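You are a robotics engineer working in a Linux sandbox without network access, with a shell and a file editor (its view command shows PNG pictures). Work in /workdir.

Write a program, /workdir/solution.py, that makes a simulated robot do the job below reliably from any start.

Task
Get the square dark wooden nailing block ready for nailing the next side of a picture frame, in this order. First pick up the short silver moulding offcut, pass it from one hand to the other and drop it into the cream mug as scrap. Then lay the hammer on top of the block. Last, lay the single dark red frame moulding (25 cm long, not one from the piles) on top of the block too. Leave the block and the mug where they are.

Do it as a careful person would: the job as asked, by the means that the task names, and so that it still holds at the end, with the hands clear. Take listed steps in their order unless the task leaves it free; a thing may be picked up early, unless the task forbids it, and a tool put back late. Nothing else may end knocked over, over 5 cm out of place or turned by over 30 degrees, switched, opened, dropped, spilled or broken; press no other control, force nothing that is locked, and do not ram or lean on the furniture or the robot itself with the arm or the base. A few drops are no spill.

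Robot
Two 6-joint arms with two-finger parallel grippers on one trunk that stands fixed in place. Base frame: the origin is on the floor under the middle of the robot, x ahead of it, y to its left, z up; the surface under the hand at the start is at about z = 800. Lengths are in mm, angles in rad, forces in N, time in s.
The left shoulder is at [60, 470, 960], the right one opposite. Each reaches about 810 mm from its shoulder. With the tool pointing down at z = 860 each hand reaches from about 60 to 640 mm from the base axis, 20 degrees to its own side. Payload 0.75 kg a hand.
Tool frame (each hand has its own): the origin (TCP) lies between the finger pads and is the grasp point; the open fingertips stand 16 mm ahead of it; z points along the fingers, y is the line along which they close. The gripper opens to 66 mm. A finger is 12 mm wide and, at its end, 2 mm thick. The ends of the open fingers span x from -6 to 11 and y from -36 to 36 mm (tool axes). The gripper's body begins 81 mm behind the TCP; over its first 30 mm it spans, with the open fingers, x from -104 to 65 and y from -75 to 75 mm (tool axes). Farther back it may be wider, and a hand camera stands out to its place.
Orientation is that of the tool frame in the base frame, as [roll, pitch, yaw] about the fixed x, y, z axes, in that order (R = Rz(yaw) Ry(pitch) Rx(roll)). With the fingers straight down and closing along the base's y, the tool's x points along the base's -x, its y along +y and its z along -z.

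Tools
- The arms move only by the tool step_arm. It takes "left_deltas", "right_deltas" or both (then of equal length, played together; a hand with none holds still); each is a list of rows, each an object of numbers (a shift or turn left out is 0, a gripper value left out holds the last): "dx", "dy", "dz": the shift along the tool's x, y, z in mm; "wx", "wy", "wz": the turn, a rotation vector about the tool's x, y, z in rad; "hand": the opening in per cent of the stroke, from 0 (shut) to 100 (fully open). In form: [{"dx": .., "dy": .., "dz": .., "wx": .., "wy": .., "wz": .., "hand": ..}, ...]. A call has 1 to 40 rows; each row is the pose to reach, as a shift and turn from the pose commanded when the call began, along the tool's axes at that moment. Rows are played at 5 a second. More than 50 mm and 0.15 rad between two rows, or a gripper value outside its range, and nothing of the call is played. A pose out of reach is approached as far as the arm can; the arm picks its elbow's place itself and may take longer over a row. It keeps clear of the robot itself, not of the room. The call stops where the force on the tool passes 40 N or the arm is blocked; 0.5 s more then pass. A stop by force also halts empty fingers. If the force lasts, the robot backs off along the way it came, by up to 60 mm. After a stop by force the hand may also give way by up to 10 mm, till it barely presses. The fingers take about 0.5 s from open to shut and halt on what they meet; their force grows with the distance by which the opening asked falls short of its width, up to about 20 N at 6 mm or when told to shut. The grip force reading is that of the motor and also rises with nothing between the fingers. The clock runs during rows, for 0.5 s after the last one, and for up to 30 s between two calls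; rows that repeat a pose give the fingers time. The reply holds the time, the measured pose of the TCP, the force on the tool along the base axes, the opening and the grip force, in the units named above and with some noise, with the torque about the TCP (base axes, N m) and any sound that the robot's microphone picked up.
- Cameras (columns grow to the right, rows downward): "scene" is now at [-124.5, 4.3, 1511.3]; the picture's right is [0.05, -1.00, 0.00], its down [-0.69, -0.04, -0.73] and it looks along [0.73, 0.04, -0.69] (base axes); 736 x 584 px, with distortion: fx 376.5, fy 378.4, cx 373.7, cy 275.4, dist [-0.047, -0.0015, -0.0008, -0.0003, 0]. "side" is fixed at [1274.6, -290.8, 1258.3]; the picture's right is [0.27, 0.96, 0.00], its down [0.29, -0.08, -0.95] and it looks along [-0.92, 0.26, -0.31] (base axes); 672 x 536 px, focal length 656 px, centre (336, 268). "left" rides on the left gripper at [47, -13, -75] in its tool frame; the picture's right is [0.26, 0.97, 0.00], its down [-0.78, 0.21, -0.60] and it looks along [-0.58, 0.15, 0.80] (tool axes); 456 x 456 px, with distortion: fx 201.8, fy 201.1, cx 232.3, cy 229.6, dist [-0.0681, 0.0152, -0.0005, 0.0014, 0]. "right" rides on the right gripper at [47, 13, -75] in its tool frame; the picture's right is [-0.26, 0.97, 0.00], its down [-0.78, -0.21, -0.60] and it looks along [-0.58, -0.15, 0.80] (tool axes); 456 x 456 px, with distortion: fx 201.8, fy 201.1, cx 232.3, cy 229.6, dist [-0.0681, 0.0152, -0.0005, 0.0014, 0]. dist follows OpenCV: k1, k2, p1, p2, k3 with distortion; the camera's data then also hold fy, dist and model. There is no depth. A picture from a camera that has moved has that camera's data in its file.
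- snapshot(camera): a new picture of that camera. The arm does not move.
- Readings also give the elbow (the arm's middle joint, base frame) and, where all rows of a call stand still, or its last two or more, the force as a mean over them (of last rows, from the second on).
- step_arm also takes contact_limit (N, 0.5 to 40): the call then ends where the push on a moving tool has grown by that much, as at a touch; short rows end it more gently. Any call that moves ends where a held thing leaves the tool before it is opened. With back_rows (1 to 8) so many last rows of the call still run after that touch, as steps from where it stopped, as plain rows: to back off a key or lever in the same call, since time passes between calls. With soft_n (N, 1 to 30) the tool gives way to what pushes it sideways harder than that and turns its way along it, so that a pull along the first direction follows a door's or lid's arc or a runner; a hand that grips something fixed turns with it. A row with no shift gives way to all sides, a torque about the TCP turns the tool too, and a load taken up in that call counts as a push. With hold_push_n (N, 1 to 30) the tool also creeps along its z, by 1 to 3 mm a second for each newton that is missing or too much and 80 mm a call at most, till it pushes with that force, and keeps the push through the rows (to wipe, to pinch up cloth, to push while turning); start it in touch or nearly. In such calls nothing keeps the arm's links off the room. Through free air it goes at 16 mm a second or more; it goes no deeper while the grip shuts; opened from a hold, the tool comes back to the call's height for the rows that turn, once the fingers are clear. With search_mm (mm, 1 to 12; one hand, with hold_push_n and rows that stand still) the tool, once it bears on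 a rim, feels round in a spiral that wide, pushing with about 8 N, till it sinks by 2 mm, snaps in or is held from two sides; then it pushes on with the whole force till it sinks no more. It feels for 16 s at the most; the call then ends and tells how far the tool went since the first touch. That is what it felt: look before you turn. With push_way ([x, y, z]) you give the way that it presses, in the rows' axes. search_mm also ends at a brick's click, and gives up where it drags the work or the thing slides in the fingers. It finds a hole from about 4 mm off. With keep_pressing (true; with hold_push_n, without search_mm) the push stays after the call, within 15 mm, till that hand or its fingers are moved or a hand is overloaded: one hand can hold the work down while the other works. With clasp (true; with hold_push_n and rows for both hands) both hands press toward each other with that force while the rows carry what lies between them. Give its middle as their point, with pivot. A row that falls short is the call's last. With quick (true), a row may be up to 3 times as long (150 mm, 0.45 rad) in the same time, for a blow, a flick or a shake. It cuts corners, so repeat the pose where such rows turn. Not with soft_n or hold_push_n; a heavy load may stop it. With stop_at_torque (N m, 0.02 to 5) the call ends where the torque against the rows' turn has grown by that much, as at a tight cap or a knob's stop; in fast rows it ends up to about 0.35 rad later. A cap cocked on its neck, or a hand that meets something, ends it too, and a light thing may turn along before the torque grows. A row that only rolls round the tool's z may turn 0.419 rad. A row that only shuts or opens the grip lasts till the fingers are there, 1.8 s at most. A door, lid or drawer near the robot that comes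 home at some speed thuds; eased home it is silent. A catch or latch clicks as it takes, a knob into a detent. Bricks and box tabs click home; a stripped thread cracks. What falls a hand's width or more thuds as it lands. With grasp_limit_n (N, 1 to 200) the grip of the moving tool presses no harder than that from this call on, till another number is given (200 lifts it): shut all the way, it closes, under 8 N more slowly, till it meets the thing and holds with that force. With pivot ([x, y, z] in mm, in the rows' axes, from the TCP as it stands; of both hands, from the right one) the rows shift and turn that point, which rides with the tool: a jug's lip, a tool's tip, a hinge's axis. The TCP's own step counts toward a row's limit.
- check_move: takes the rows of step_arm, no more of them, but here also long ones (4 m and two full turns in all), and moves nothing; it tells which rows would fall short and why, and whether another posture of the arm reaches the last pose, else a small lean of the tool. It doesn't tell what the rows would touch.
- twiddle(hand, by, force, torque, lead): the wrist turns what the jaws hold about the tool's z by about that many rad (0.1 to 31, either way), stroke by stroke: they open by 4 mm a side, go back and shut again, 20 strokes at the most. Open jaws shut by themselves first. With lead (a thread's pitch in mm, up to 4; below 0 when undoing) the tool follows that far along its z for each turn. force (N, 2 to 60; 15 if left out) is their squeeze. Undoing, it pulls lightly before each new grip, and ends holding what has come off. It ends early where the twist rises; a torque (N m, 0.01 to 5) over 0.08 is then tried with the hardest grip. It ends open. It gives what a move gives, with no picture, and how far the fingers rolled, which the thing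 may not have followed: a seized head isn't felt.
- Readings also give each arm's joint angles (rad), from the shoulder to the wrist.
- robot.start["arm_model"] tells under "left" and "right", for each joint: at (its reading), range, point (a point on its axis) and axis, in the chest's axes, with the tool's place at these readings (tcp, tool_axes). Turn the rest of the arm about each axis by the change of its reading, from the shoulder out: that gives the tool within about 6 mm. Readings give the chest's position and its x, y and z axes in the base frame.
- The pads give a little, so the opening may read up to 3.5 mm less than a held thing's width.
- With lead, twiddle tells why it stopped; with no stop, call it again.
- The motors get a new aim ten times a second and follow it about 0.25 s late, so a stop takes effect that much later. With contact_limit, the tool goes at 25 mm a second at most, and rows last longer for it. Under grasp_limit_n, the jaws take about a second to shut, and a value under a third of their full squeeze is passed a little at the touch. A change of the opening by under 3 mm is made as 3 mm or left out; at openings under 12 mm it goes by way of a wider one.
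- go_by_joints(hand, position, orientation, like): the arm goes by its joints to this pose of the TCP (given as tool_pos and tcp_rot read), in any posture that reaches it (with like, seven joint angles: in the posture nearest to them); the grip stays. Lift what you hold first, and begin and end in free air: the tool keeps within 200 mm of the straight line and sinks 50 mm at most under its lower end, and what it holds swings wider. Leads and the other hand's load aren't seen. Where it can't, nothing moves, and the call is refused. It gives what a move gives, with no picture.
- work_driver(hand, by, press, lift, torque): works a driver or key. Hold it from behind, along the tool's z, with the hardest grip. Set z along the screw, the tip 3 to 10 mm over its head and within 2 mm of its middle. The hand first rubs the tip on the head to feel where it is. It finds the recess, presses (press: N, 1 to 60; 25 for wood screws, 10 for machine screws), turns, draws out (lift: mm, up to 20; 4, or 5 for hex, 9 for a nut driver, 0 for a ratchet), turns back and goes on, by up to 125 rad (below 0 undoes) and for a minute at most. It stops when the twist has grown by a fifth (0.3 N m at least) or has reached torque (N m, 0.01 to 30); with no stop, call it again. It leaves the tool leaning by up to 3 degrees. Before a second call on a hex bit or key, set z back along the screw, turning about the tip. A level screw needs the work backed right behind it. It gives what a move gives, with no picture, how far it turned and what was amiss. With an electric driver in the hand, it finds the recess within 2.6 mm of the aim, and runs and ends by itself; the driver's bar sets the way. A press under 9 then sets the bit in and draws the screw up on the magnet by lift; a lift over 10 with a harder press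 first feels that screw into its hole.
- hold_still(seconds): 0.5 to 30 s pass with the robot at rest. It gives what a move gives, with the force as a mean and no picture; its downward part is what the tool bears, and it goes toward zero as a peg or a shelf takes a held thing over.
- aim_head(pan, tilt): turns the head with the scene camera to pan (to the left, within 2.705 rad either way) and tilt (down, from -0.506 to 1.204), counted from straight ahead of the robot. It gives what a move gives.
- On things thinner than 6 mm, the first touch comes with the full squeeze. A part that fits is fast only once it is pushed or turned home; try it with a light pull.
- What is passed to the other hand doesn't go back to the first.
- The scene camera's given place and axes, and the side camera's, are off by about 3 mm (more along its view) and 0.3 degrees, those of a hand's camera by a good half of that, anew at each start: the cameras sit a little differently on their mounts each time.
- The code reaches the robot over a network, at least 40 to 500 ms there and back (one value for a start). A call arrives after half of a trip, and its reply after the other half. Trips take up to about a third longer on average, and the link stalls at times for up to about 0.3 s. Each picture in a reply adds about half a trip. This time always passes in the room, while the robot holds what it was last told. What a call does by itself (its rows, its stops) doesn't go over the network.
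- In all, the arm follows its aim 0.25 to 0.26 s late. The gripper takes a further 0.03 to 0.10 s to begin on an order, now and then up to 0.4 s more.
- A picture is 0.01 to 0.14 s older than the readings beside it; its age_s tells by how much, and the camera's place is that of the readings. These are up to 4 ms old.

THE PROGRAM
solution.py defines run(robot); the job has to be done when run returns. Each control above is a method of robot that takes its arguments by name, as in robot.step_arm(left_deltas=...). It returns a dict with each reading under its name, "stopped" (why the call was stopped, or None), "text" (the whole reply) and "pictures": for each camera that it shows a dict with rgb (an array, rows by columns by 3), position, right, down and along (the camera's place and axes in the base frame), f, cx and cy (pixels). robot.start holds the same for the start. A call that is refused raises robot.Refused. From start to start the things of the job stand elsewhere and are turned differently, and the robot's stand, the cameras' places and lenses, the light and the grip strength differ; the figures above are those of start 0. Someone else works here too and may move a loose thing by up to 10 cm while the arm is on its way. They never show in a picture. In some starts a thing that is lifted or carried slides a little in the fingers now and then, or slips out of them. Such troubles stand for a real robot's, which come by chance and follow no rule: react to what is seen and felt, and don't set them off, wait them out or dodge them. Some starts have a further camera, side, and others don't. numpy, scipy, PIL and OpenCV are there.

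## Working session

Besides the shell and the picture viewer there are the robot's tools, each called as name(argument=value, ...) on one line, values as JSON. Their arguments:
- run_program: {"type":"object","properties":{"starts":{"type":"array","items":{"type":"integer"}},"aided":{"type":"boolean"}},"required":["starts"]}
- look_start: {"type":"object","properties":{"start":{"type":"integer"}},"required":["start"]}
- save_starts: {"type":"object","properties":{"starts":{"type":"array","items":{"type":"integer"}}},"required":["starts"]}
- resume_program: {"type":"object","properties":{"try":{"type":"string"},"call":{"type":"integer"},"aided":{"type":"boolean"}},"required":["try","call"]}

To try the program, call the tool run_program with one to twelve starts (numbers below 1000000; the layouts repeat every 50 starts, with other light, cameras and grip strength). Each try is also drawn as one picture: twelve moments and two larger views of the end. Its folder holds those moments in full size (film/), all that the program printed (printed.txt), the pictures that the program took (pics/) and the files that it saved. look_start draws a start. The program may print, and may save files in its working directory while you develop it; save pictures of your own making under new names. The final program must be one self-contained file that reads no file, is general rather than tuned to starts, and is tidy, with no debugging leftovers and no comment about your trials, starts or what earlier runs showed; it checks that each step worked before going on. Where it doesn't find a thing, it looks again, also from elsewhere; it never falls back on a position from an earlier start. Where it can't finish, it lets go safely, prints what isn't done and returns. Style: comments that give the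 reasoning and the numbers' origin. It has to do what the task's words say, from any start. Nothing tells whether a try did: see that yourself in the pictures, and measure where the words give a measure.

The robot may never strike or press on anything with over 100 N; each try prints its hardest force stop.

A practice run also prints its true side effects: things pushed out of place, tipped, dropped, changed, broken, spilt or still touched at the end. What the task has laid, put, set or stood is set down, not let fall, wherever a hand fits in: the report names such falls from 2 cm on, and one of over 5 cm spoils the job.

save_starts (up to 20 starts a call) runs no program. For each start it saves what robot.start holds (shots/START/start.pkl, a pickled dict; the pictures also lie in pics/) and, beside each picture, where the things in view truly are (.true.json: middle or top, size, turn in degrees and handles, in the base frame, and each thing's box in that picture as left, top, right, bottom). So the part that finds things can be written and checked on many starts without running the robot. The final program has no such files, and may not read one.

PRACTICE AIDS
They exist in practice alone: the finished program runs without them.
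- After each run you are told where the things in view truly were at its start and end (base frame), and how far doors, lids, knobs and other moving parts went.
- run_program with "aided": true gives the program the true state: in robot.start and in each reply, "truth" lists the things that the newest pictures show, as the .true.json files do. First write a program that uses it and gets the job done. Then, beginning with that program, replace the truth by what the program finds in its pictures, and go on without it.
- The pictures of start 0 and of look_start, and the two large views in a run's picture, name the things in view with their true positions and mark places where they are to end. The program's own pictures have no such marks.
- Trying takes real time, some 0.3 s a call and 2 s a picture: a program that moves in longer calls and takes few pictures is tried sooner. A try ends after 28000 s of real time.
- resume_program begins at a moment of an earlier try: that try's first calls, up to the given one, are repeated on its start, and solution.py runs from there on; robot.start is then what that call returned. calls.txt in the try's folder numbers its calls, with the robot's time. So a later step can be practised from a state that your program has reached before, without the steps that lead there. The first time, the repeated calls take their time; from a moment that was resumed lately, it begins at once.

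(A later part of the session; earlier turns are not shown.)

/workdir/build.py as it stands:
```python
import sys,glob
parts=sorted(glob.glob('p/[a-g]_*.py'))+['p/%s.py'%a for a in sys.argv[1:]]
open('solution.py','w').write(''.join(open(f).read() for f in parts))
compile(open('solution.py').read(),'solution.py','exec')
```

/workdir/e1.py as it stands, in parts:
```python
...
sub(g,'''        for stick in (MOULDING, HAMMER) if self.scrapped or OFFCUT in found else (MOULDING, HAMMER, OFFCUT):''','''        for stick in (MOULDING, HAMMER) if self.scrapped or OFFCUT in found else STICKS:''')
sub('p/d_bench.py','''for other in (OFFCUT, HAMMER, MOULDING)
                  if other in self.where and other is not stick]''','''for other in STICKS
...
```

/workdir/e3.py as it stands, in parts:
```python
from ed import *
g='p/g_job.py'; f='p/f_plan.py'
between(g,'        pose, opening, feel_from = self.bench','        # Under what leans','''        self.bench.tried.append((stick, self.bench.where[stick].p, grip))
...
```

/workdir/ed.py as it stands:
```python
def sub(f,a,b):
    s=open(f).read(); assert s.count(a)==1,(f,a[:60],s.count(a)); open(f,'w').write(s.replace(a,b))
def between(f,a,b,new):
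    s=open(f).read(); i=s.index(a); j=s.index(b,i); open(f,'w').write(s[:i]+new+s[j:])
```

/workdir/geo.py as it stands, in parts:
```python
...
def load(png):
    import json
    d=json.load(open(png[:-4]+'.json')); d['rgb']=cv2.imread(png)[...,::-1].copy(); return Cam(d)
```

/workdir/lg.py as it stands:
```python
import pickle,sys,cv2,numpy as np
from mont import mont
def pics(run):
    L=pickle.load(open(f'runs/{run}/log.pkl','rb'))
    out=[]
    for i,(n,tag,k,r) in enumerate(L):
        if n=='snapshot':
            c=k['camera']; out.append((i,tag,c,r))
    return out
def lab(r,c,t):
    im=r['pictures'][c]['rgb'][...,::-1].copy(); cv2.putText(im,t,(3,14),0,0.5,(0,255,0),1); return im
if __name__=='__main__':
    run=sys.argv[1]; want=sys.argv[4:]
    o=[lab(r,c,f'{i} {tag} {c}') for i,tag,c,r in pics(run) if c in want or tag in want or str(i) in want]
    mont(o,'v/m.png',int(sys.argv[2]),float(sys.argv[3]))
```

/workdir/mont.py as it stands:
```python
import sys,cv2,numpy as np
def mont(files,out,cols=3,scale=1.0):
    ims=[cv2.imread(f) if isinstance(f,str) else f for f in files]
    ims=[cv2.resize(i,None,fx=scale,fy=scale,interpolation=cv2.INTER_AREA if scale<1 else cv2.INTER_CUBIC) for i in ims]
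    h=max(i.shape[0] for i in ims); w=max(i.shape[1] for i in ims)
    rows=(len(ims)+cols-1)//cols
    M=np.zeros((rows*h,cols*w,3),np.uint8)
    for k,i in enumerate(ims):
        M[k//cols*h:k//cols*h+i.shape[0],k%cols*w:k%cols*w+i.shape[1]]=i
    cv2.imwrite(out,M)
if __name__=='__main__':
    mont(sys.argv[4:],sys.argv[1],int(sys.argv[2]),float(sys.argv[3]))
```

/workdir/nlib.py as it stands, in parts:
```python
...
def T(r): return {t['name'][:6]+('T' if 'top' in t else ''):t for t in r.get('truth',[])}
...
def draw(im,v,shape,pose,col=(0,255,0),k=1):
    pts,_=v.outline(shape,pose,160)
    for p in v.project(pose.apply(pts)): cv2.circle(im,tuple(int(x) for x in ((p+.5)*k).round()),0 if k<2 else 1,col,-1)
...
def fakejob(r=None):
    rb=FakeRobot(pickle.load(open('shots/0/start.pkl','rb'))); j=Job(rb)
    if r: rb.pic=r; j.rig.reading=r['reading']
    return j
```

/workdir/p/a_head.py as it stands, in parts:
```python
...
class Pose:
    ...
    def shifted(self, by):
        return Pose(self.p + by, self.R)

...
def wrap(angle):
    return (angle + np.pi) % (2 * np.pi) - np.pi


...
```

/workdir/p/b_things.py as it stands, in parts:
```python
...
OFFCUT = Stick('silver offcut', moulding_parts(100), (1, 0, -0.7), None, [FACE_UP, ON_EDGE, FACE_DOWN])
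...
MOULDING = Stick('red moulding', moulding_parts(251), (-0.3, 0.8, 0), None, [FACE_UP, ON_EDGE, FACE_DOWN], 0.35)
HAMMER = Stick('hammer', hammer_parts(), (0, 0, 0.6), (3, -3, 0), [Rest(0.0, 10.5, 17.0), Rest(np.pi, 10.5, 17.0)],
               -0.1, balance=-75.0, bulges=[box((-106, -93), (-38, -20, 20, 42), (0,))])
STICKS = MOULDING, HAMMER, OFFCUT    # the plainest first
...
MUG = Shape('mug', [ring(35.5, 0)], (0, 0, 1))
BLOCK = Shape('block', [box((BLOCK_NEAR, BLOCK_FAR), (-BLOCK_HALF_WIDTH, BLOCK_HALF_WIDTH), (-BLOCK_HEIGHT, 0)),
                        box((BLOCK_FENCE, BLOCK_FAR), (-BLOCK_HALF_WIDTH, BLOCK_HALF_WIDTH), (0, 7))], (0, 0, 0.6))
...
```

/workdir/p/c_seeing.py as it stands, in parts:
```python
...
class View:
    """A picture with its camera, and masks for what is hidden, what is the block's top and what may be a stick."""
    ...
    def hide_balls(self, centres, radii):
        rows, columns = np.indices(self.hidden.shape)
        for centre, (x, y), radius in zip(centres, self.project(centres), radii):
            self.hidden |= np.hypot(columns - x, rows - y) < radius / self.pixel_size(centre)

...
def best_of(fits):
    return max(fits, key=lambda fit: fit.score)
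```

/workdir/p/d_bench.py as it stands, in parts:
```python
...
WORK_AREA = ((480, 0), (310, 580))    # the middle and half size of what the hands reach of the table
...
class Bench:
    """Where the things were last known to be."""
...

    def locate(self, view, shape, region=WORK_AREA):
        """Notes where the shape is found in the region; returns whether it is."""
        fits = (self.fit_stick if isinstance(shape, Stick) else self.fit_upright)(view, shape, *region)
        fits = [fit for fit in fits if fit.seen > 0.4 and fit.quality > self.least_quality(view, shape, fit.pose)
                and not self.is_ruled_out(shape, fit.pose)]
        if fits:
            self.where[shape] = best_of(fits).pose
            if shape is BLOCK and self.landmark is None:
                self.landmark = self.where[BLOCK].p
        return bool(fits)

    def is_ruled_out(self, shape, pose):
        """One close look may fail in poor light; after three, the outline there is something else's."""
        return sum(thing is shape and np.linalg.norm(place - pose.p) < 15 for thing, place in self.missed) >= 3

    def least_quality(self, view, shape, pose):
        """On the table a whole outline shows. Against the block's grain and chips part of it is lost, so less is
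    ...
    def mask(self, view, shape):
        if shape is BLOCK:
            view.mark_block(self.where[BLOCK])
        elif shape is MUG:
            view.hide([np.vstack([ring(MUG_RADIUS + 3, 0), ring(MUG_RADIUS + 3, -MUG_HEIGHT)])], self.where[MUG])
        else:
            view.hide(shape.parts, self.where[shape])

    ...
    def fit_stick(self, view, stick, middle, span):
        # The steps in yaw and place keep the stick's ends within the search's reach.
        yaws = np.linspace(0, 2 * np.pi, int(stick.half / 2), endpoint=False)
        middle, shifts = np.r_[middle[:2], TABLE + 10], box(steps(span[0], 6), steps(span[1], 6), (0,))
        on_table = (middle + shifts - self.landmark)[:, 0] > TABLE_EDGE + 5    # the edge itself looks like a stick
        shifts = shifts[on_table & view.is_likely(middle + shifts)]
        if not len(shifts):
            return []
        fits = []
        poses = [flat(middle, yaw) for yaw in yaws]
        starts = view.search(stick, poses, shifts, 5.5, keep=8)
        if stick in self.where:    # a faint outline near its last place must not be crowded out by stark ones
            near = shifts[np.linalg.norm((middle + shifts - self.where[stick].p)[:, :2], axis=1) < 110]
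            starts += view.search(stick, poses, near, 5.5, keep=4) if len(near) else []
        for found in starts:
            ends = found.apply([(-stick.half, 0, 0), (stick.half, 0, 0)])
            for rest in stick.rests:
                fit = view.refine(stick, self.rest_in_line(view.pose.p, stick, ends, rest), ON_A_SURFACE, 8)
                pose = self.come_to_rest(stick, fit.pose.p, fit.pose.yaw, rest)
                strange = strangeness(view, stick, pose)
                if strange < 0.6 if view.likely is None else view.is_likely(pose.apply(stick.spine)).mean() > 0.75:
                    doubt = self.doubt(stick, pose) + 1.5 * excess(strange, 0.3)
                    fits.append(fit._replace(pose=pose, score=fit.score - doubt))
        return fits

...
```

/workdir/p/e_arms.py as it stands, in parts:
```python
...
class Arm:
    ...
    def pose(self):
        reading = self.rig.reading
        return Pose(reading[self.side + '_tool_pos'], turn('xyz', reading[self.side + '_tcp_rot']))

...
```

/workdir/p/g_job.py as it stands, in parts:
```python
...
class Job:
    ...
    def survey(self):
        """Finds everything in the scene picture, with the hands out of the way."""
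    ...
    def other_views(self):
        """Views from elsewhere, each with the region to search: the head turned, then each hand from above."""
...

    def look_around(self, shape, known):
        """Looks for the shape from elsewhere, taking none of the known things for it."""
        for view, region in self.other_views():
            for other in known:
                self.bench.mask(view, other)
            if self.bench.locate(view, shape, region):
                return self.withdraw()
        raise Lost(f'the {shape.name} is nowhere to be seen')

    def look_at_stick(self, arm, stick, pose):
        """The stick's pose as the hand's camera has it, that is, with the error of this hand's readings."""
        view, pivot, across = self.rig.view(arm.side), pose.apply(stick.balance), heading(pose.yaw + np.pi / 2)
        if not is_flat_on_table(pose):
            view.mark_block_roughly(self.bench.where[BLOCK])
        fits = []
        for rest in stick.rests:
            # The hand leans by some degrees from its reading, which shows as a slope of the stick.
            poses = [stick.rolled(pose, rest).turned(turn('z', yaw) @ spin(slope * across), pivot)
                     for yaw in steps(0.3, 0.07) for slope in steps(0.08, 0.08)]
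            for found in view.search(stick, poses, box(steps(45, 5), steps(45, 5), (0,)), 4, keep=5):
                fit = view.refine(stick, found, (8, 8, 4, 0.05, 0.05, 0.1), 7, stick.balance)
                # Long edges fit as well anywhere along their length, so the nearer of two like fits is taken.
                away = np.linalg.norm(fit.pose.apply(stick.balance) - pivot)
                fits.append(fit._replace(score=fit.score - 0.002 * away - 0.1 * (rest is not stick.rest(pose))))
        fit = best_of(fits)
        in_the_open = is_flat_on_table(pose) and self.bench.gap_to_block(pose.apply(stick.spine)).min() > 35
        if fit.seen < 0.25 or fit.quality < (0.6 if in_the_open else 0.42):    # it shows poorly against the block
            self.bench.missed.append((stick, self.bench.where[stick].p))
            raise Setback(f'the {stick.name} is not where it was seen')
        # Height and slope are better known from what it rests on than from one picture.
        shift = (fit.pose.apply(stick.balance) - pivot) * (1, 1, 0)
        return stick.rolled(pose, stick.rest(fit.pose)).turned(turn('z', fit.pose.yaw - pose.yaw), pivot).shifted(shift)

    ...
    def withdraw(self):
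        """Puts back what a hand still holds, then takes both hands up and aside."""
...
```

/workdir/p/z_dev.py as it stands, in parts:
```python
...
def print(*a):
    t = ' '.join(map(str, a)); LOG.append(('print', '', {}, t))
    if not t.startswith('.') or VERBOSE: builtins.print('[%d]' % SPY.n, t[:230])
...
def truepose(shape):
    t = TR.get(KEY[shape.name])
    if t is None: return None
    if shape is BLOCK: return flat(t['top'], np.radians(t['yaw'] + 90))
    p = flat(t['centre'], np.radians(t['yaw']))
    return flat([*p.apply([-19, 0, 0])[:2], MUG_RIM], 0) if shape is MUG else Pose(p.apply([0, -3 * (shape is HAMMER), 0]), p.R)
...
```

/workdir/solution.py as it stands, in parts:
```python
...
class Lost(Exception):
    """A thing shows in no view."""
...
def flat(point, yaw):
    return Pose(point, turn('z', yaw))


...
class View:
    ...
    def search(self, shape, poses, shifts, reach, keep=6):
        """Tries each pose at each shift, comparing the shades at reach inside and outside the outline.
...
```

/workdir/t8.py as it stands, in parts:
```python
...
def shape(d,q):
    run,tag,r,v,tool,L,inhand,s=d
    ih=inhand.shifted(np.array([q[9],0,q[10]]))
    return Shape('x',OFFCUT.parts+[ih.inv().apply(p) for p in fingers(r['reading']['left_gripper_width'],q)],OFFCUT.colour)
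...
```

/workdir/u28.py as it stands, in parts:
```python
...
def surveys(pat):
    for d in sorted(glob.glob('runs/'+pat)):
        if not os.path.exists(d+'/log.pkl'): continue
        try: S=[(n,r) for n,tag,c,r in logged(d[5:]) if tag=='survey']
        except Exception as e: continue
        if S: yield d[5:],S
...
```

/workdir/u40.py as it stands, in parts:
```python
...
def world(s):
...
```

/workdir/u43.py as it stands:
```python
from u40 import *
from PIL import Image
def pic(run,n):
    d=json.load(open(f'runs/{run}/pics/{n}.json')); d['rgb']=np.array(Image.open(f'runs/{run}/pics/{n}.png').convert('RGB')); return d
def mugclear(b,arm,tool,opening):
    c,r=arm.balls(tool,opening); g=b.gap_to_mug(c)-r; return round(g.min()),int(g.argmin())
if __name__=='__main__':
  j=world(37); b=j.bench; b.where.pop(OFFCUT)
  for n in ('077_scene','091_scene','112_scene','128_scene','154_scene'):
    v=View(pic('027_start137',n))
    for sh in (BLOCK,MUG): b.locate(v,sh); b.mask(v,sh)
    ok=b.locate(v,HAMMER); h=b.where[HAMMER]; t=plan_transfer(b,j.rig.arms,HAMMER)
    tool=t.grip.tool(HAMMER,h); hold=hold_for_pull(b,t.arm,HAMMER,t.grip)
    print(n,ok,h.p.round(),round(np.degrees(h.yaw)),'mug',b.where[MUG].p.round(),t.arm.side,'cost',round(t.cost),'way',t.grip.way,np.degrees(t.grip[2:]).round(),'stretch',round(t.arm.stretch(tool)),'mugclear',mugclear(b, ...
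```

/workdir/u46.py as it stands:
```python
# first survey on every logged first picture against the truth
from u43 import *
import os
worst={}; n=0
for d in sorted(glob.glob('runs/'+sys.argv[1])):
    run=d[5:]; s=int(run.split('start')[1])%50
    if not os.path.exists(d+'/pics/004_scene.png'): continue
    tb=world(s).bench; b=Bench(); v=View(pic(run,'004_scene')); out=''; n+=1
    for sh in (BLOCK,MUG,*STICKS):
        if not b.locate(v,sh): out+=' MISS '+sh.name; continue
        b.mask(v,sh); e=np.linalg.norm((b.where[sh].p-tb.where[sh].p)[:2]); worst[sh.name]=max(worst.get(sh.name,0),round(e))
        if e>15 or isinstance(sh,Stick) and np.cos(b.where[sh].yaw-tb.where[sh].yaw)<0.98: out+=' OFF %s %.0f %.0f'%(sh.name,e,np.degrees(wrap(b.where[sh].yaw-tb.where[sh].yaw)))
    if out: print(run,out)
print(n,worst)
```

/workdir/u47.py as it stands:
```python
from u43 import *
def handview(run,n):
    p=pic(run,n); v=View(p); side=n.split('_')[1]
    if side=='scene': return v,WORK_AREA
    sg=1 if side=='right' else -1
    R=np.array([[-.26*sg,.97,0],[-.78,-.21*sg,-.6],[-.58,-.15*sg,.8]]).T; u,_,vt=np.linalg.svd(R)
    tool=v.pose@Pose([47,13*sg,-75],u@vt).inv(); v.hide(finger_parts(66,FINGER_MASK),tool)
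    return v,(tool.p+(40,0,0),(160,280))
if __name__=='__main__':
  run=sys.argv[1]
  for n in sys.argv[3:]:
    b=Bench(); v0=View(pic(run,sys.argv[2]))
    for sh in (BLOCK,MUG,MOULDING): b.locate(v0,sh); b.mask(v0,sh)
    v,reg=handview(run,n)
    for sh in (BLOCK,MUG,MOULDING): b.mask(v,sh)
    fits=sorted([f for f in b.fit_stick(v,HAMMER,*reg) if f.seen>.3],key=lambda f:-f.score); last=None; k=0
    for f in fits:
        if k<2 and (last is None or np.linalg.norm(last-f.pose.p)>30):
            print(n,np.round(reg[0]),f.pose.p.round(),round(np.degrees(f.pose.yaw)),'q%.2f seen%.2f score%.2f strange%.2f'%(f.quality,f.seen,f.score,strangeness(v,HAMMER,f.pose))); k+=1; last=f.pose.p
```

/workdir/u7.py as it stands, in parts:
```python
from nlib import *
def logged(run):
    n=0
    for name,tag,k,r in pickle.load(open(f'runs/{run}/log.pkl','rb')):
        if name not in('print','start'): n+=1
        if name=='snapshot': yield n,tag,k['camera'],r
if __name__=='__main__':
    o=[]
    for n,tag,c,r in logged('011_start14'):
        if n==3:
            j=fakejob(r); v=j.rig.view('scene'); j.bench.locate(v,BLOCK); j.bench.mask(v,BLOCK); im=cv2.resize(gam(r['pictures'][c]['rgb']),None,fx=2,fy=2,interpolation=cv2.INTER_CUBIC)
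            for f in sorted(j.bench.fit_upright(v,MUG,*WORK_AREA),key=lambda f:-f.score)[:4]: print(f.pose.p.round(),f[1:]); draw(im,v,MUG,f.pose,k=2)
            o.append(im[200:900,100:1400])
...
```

```bash
cd /workdir && cat > u48.py <<'E'
from u47 import *
run='030_start137'; o=[]
for n in ('116_scene','155_scene','178_scene','201_scene','224_scene'):
  for balls in (0,1):
    j=world(37); b=j.bench=Bench(); v=View(pic(run,n))
    if balls:
        for arm in j.rig.arms:
            c,r=arm.balls(arm.park,66); v.hide_balls(c,r+15)
    for sh in (BLOCK,MUG,MOULDING): b.locate(v,sh); b.mask(v,sh)
    f=best_of(b.fit_stick(v,HAMMER,*WORK_AREA)); print(n,balls,f.pose.p.round(),'q%.2f seen%.2f score%.2f'%f[1:])
  im=gam(pic(run,n)['rgb']); im[v.hidden]=im[v.hidden]*0.6+np.array([100,0,0]); draw(im,v,HAMMER,f.pose); o.append(cv2.resize(im[200:400,400:600],None,fx=1.5,fy=1.5))
cv2.imwrite('v/m.png',np.hstack(o))
E
python u48.py
```

```text
116_scene 0 [ 305. -283.  810.] q0.62 seen1.00 score0.65
116_scene 1 [ 305. -283.  810.] q0.62 seen1.00 score0.65
155_scene 0 [ 623. -264.  810.] q0.96 seen0.49 score0.87
155_scene 1 [ 623. -264.  810.] q0.96 seen0.49 score0.87
178_scene 0 [ 623. -264.  810.] q0.95 seen0.48 score0.86
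178_scene 1 [ 623. -264.  810.] q0.95 seen0.48 score0.86
201_scene 0 [ 623. -264.  810.] q0.92 seen0.47 score0.84
201_scene 1 [ 623. -264.  810.] q0.92 seen0.47 score0.84
224_scene 0 [ 623. -264.  810.] q0.95 seen0.47 score0.85
224_scene 1 [ 623. -264.  810.] q0.95 seen0.47 score0.85
```

View /workdir/v/m.png

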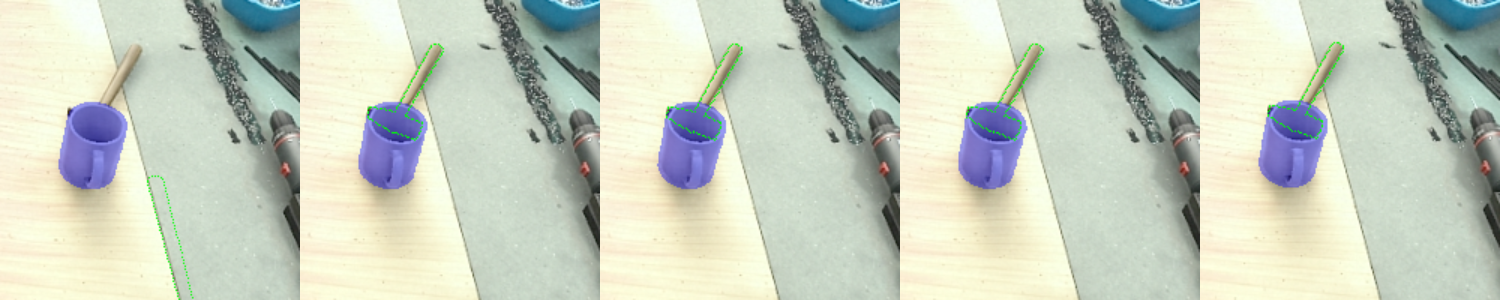

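```bash
cd /workdir && cat > u49.py <<'E'
from u47 import *
run='030_start137'
b=Bench()
for n in ('116_scene','155_scene','178_scene','201_scene','224_scene'):
    v=View(pic(run,n))
    for sh in (BLOCK,MUG,MOULDING): ok=b.locate(v,sh); b.mask(v,sh); print(sh.name,ok,b.where[sh].p.round(1),end='; ')
    F=sorted(b.fit_stick(v,HAMMER,*WORK_AREA),key=lambda f:-f.score); print('\n',n,[(f.pose.p.round().tolist(),round(f.quality,2),round(f.seen,2)) for f in F[:2]],b.locate(v,HAMMER))
    b.where[HAMMER]=flat([536,202,837],np.pi) if n=='116_scene' else flat([357,-461,810],np.pi)
E
python u49.py; diff <(sed -n '1,/^def run/p' runs/030_start137/solution.py) <(sed -n '1,/^def run/p' solution.py) && echo same; sed -n 1,14p runs/030_start137/calls.txt | tr '\n' ';'; python - <<'E'
import json
for n in ('116_scene','155_scene','158_scene','160_scene','178_scene'):
    j=json.load(open(f'/workdir/runs/030_start137/pics/{n}.json')); print(n,j['position'],j['along'])
E
```

```text
block True [522.8 106.1 830.1]; mug True [ 452.9 -191.   894.9]; red moulding True [594.2 316.7 809. ]; 
 116_scene [([305.0, -283.0, 810.0], np.float32(0.62), np.float64(1.0)), ([304.0, -283.0, 810.0], np.float32(0.6), np.float64(1.0))] False
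block True [524.4 109.  830.1]; mug True [ 453.1 -191.   894.9]; red moulding True [594.1 316.7 809. ]; 
 155_scene [([304.0, -283.0, 810.0], np.float32(0.62), np.float64(1.0)), ([305.0, -283.0, 810.0], np.float32(0.6), np.float64(1.0))] False
block True [524.6 109.1 830. ]; mug True [ 453.1 -191.2  894.9]; red moulding True [594.3 316.7 809. ]; 
 178_scene [([304.0, -283.0, 810.0], np.float32(0.62), np.float64(1.0)), ([305.0, -283.0, 810.0], np.float32(0.61), np.float64(1.0))] False
block True [524.5 109.1 830. ]; mug True [ 453.1 -191.2  894.9]; red moulding True [594.2 316.6 809. ]; 
 201_scene [([305.0, -283.0, 810.0], np.float32(0.63), np.float64(1.0)), ([305.0, -283.0, 810.0], np.float32(0.6), np.float64(1.0))] False
block True [524.7 109.  830. ]; mug True [ 453.1 -191.2  894.9]; red moulding True [593.8 316.7 809. ]; 
 224_scene [([304.0, -283.0, 810.0], np.float32(0.61), np.float64(1.0)), ([305.0, -283.0, 810.0], np.float32(0.6), np.float64(1.0))] False
same
1 4.0 s step_arm;2 5.3 s aim_head;3 5.5 s snapshot;4 17.1 s step_arm;5 17.2 s snapshot;6 19.9 s step_arm;7 20.1 s snapshot;8 22.0 s step_arm;9 22.2 s snapshot;10 23.7 s step_arm;11 23.9 s snapshot;12 25.2 s step_arm;13 26.3 s step_arm;14 27.3 s step_arm;116_scene [-126.3, 0.1, 1508.1] [0.6985, 0.0007, -0.7156]
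155_scene [-126.3, 0.1, 1508.0] [0.698, 0.0001, -0.7161]
158_scene [-135.0, 22.4, 1500.0] [0.5927, 0.184, -0.7841]
160_scene [-135.0, -22.3, 1500.0] [0.5928, -0.1838, -0.7841]
178_scene [-126.3, -0.1, 1508.1] [0.6982, -0.001, -0.7159]
```

```bash
cd /workdir && python - <<'E'
from ed import *
f='p/d_bench.py'
between(f,'    def locate(self','    def is_ruled_out','''    def candidates(self, view, shape, region):
        fits = (self.fit_stick if isinstance(shape, Stick) else self.fit_upright)(view, shape, *region)
        return [fit for fit in fits if fit.seen > 0.4 and fit.quality > self.least_quality(view, shape, fit.pose)
                and not self.is_ruled_out(shape, fit.pose)]

    def accept(self, shape, fits):
        """Notes the best of the fits as the shape's place; returns whether there is one."""
        if fits:
            self.where[shape] = best_of(fits).pose
            if shape is BLOCK and self.landmark is None:
                self.landmark = self.where[BLOCK].p
        return bool(fits)

    def locate(self, view, shape):
        return self.accept(shape, self.candidates(view, shape, WORK_AREA))

''')
sub(f,"starts = view.search(stick, poses, shifts, 5.5, keep=8)\n","starts = view.search(stick, poses, shifts, 5.5, keep=24)    # any long edge on the table fills several places\n")
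between('p/g_job.py','    def look_around(','    def look_at_stick','''    def look_around(self, shape, known):
        """Looks for the shape from elsewhere, taking none of the known things for it.

        A clear fit scores about 0.9 and ends the search; a doubtful one has to beat those in all other views.
        """
        fits = []
        for view, region in self.other_views():
            for other in known:
                self.bench.mask(view, other)
            fits += [fit for fit in self.bench.candidates(view, shape, region) if fit.score > 0.5]
            if any(fit.score > 0.8 for fit in fits):
                break
        if not self.bench.accept(shape, fits):
            raise Lost(f'the {shape.name} is nowhere to be seen')
        self.withdraw()

''')
E
python build.py; awk 'length>120' solution.py; grep -n "locate(" solution.py; time python u49.py | grep -v '^block' | cut -c1-200;  (python u46.py '02[45]*' > v/a.txt &  python u46.py '02[67]*' > v/b.txt; wait); cat v/a.txt v/b.txt; cat u6.py | head -30
```

```text
529:    def locate(self, view, shape):
1053:            if not self.bench.locate(view, shape):
1064:            if self.bench.locate(view, stick):
1381:        if self.bench.locate(view, BLOCK) and np.linalg.norm(self.bench.where[BLOCK].p - block.p) > 20:
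 116_scene [([623.0, -264.0, 810.0], np.float32(0.96), np.float64(0.48)), ([623.0, -264.0, 810.0], np.float32(0.96), np.float64(0.47))] True
 155_scene [([623.0, -264.0, 810.0], np.float32(0.96), np.float64(0.49)), ([623.0, -264.0, 810.0], np.float32(0.95), np.float64(0.47))] True
 178_scene [([623.0, -264.0, 810.0], np.float32(0.95), np.float64(0.48)), ([623.0, -264.0, 810.0], np.float32(0.94), np.float64(0.47))] True
 201_scene [([623.0, -264.0, 810.0], np.float32(0.92), np.float64(0.47)), ([623.0, -264.0, 810.0], np.float32(0.91), np.float64(0.47))] True
 224_scene [([623.0, -264.0, 810.0], np.float32(0.95), np.float64(0.47)), ([623.0, -264.0, 810.0], np.float32(0.95), np.float64(0.47))] True
024_start117  OFF hammer 21 -0
24 {'block': 11, 'mug': 12, 'red moulding': 14, 'hammer': 21, 'silver offcut': 12}
21 {'block': 10, 'mug': 11, 'red moulding': 12, 'hammer': 14, 'silver offcut': 9}
# u6.py RUN n stick : all fits of survey n; where[] of laid things is set as the job would
from nlib import *
import nlib
run,N=sys.argv[1],int(sys.argv[2]); S={'h':HAMMER,'m':MOULDING,'o':OFFCUT}[sys.argv[3]]; V=[]
_f=Bench.fit_stick; n=0
def fs(s,view,stick,*a):
    r=_f(s,view,stick,*a)
    if n==N and stick is S:
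        V.append((view,r,view.hidden.copy()))
        for f in sorted(r,key=lambda f:-f.score)[:8]: print(f.pose.p.round(),'y%.0f r%.0f q%.2f seen%.2f score%.2f'%(np.degrees(f.pose.yaw),np.degrees(stick.rest(f.pose).roll),f.quality,f.seen,f.score))
    return r
Bench.fit_stick=fs
L=pickle.load(open(f'runs/{run}/log.pkl','rb')); j=fakejob(); j.withdraw=lambda:None; j.rig.call=lambda *a,**k:None
S_=[]
for name,tag,k,r in L:
    if name not in('print','start'): n+=1
    if name=='snapshot' and tag=='survey' and n<=N: S_.append((n,r))
for i,(n,r) in enumerate(S_):
    if 0<i<len(S_)-2: continue
    if n==N and len(sys.argv)>4: j.bench.where[S]=j.bench.where[BLOCK]@flat([-30,55,9],0)
    j.rig.robot.pic=r; j.rig.reading=r['reading']; j.survey(); j.passed=True; j.bench.carried|={HAMMER,MOULDING,OFFCUT}; last=r
print('truth',T(last)[KEY[S]])
v,fits,hid=V[-1]; im=cv2.resize(gam(last['pictures']['scene']['rgb']),None,fx=3,fy=3,interpolation=cv2.INTER_CUBIC)
for m,c in ((hid,(255,0,0)),(v.likely>0 if v.likely is not None else v.hidden,(0,255,255))):
    cs,_=cv2.findContours(cv2.resize(m.astype(np.uint8),None,fx=3,fy=3),cv2.RETR_LIST,cv2.CHAIN_APPROX_NONE); cv2.drawContours(im,cs,-1,c,1)
for f,c in zip(sorted(fits,key=lambda f:-f.score)[::3],((0,255,0),(0,0,255),(255,0,255))): draw(im,v,S,f.pose,c,3)
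cv2.imwrite('v/m.png',im[500:1300,500:1700])
real	1m6.951s
user	1m0.829s
sys	0m8.724s
```

```bash
cd /workdir && cp -r p old/p_030 && cat > u50.py <<'E'
# replay every logged survey in order; report misses and wrong fits
from u28 import *
tot=bad=0; tt=0
for run,S in surveys(sys.argv[1]):
    j=fakejob(); j.withdraw=lambda:None; j.rig.call=lambda *a,**k:None; TR={}
    for n,r in S:
        TR.update(T(r)); j.rig.robot.pic=r; j.rig.reading=r['reading']
        o=truepose(OFFCUT,TR)
        if o is not None and o.p[2]>825: j.passed=True
        for st in (HAMMER,MOULDING):
            t=truepose(st,TR)
            if t is not None and t.p[2]>825 and st in j.bench.where and j.bench.where[st].p[2]<825:
                j.bench.carried.add(st); j.bench.where[st]=t.shifted((6,-6,0))
        t0=time.time()
        try: j.survey()
        except Exception as e: print(run,n,'EXC',repr(e)[:60]); continue
        tt=max(tt,time.time()-t0)
        for st in (HAMMER,MOULDING) if j.scrapped else STICKS:
            t=truepose(st,T(r)); tot+=1
            if t is None: continue
            if st not in j.found: bad+=1; print(run,n,st.name,'MISS',t.p.round()); continue
            e=np.linalg.norm((j.bench.where[st].p-t.p)[:2]); y=np.degrees(wrap(j.bench.where[st].yaw-t.yaw))
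            if e>22 or abs(y)>10 and (st is HAMMER or abs(y)<170): bad+=1; print(run,n,st.name,'OFF %.0f %.0f'%(e,y),t.p.round())
print(tot,'fits',bad,'bad; slowest survey',round(tt,1))
E
(python u50.py '024*' > v/a.txt 2>&1 &  (python u50.py '02[13]*'; python u50.py '017*') > v/b.txt 2>&1; wait); cat v/a.txt v/b.txt
```

```text
024_start101 128 red moulding OFF 36 -1 [483. 101. 839.]
024_start104 139 hammer OFF 24 -2 [524. -51. 840.]
024_start104 139 red moulding OFF 31 -0 [495.  51. 839.]
024_start106 144 red moulding OFF 36 1 [536. 107. 839.]
024_start108 143 red moulding OFF 22 1 [492. 105. 839.]
024_start110 131 red moulding OFF 48 1 [492.  50. 839.]
024_start119 145 red moulding OFF 56 0 [492.  64. 839.]
024_start124 131 red moulding OFF 22 0 [535. 120. 839.]
125 fits 8 bad; slowest survey 12.5
021_start57 3 silver offcut OFF 377 51 [262. 330. 809.]
021_start57 29 silver offcut OFF 377 51 [262. 330. 809.]
021_start57 47 silver offcut OFF 379 52 [262. 330. 809.]
021_start57 79 silver offcut OFF 376 52 [262. 330. 809.]
023_start56 55 silver offcut OFF 310 -105 [ 204. -416.    9.]
023_start56 60 silver offcut MISS [ 204. -416.    9.]
023_start56 73 silver offcut OFF 595 -4 [ 204. -416.    9.]
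023_start56 86 silver offcut OFF 702 -44 [ 204. -416.    9.]
023_start56 99 silver offcut OFF 469 23 [ 204. -416.    9.]
023_start56 112 silver offcut OFF 1044 116 [ 204. -416.    9.]
023_start56 115 silver offcut OFF 1043 116 [ 204. -416.    9.]
023_start56 118 silver offcut MISS [ 204. -416.    9.]
023_start61 61 hammer OFF 23 -171 [493. -41. 842.]
023_start62 110 red moulding OFF 30 0 [543.  95. 839.]
114 fits 14 bad; slowest survey 13.0
017_start25 123 red moulding OFF 29 1 [484. 106. 839.]
017_start39 133 red moulding OFF 32 178 [487.  48. 839.]
017_start58 156 red moulding OFF 24 1 [484. 100. 839.]
017_start87 176 red moulding OFF 24 0 [490. 147. 839.]
101 fits 4 bad; slowest survey 13.6
```

```bash
cd /workdir && ls && cat nlib.py && cat u50.py && wc -l p/*.py solution.py
```

```text
bf.py
build.py
calls.py
crop.py
data.py
e1.py
e2.py
e3.py
e4.py
e5.py
ed.py
ends.py
fr.py
geo.py
gf.py
lg.py
mont.py
nlib.py
old
p
pics
pm.py
pr.py
runs
sh.py
shots
solution.py
src
start0
t1.py
t10.py
t11.py
t12.py
t13.py
t14.py
t15.py
t2.py
t3.py
t4.py
t5.py
t6.py
t7.py
t8.py
t9.py
tab.py
tplan.py
tr.py
u1.py
u10.py
u11.py
u12.py
u13.py
u14.py
u15.py
u16.py
u17.py
u18.py
u19.py
u2.py
u20.py
u21.py
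u22.py
u23.py
u24.py
u25.py
u26.py
u27.py
u28.py
u29.py
u3.py
u30.py
u31.py
u32.py
u33.py
u34.py
u35.py
u36.py
u37.py
u38.py
u39.py
u4.py
u40.py
u41.py
u42.py
u43.py
u44.py
u45.py
u46.py
u47.py
u48.py
u49.py
u5.py
u50.py
u6.py
u7.py
u8.py
u9.py
v
vlib.py
import glob,pickle,time,sys
for f in sorted(glob.glob('p/[a-g]_*.py')): exec(compile(open(f).read(),f,'exec'))
from mont import mont
from lg import pics
def runs(pat):
    for d in sorted(glob.glob('runs/'+pat)):
        yield d[5:],pics(d[5:])
def T(r): return {t['name'][:6]+('T' if 'top' in t else ''):t for t in r.get('truth',[])}
KEY={OFFCUT:'silver',MOULDING:'twenty',HAMMER:'hammer',MUG:'mug',BLOCK:'nailinT'}
def truepose(shape,TR):
    t=TR.get(KEY[shape])
    if t is None: return None
    if shape is BLOCK: return flat(t['top'], np.radians(t['yaw'] + 90))
    p = flat(t['centre'], np.radians(t['yaw']))
    return flat([*p.apply([-19, 0, 0])[:2], MUG_RIM], 0) if shape is MUG else Pose(p.apply([0, -3 * (shape is HAMMER), 0]), p.R)
def gam(im): return np.ascontiguousarray((255*(im[...,::-1]/255.)**0.7).astype(np.uint8))
def draw(im,v,shape,pose,col=(0,255,0),k=1):
    pts,_=v.outline(shape,pose,160)
    for p in v.project(pose.apply(pts)): cv2.circle(im,tuple(int(x) for x in ((p+.5)*k).round()),0 if k<2 else 1,col,-1)
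class FakeRobot:
    class Refused(Exception): pass
    def __init__(s,start): s.start=start
    def snapshot(s,camera): return s.pic
def fakejob(r=None):
    rb=FakeRobot(pickle.load(open('shots/0/start.pkl','rb'))); j=Job(rb)
    if r: rb.pic=r; j.rig.reading=r['reading']
    return j
# replay every logged survey in order; report misses and wrong fits
from u28 import *
tot=bad=0; tt=0
for run,S in surveys(sys.argv[1]):
    j=fakejob(); j.withdraw=lambda:None; j.rig.call=lambda *a,**k:None; TR={}
    for n,r in S:
        TR.update(T(r)); j.rig.robot.pic=r; j.rig.reading=r['reading']
        o=truepose(OFFCUT,TR)
        if o is not None and o.p[2]>825: j.passed=True
        for st in (HAMMER,MOULDING):
            t=truepose(st,TR)
            if t is not None and t.p[2]>825 and st in j.bench.where and j.bench.where[st].p[2]<825:
                j.bench.carried.add(st); j.bench.where[st]=t.shifted((6,-6,0))
        t0=time.time()
        try: j.survey()
        except Exception as e: print(run,n,'EXC',repr(e)[:60]); continue
        tt=max(tt,time.time()-t0)
        for st in (HAMMER,MOULDING) if j.scrapped else STICKS:
            t=truepose(st,T(r)); tot+=1
            if t is None: continue
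            if st not in j.found: bad+=1; print(run,n,st.name,'MISS',t.p.round()); continue
            e=np.linalg.norm((j.bench.where[st].p-t.p)[:2]); y=np.degrees(wrap(j.bench.where[st].yaw-t.yaw))
            if e>22 or abs(y)>10 and (st is HAMMER or abs(y)<170): bad+=1; print(run,n,st.name,'OFF %.0f %.0f'%(e,y),t.p.round())
print(tot,'fits',bad,'bad; slowest survey',round(tt,1))
   115 p/a_head.py
   101 p/b_things.py
   221 p/c_seeing.py
   186 p/d_bench.py
   219 p/e_arms.py
   182 p/f_plan.py
   418 p/g_job.py
    72 p/z_dev.py
    19 p/z_resume.py
    62 p/zz_faults.py
  1442 solution.py
  3037 total
```

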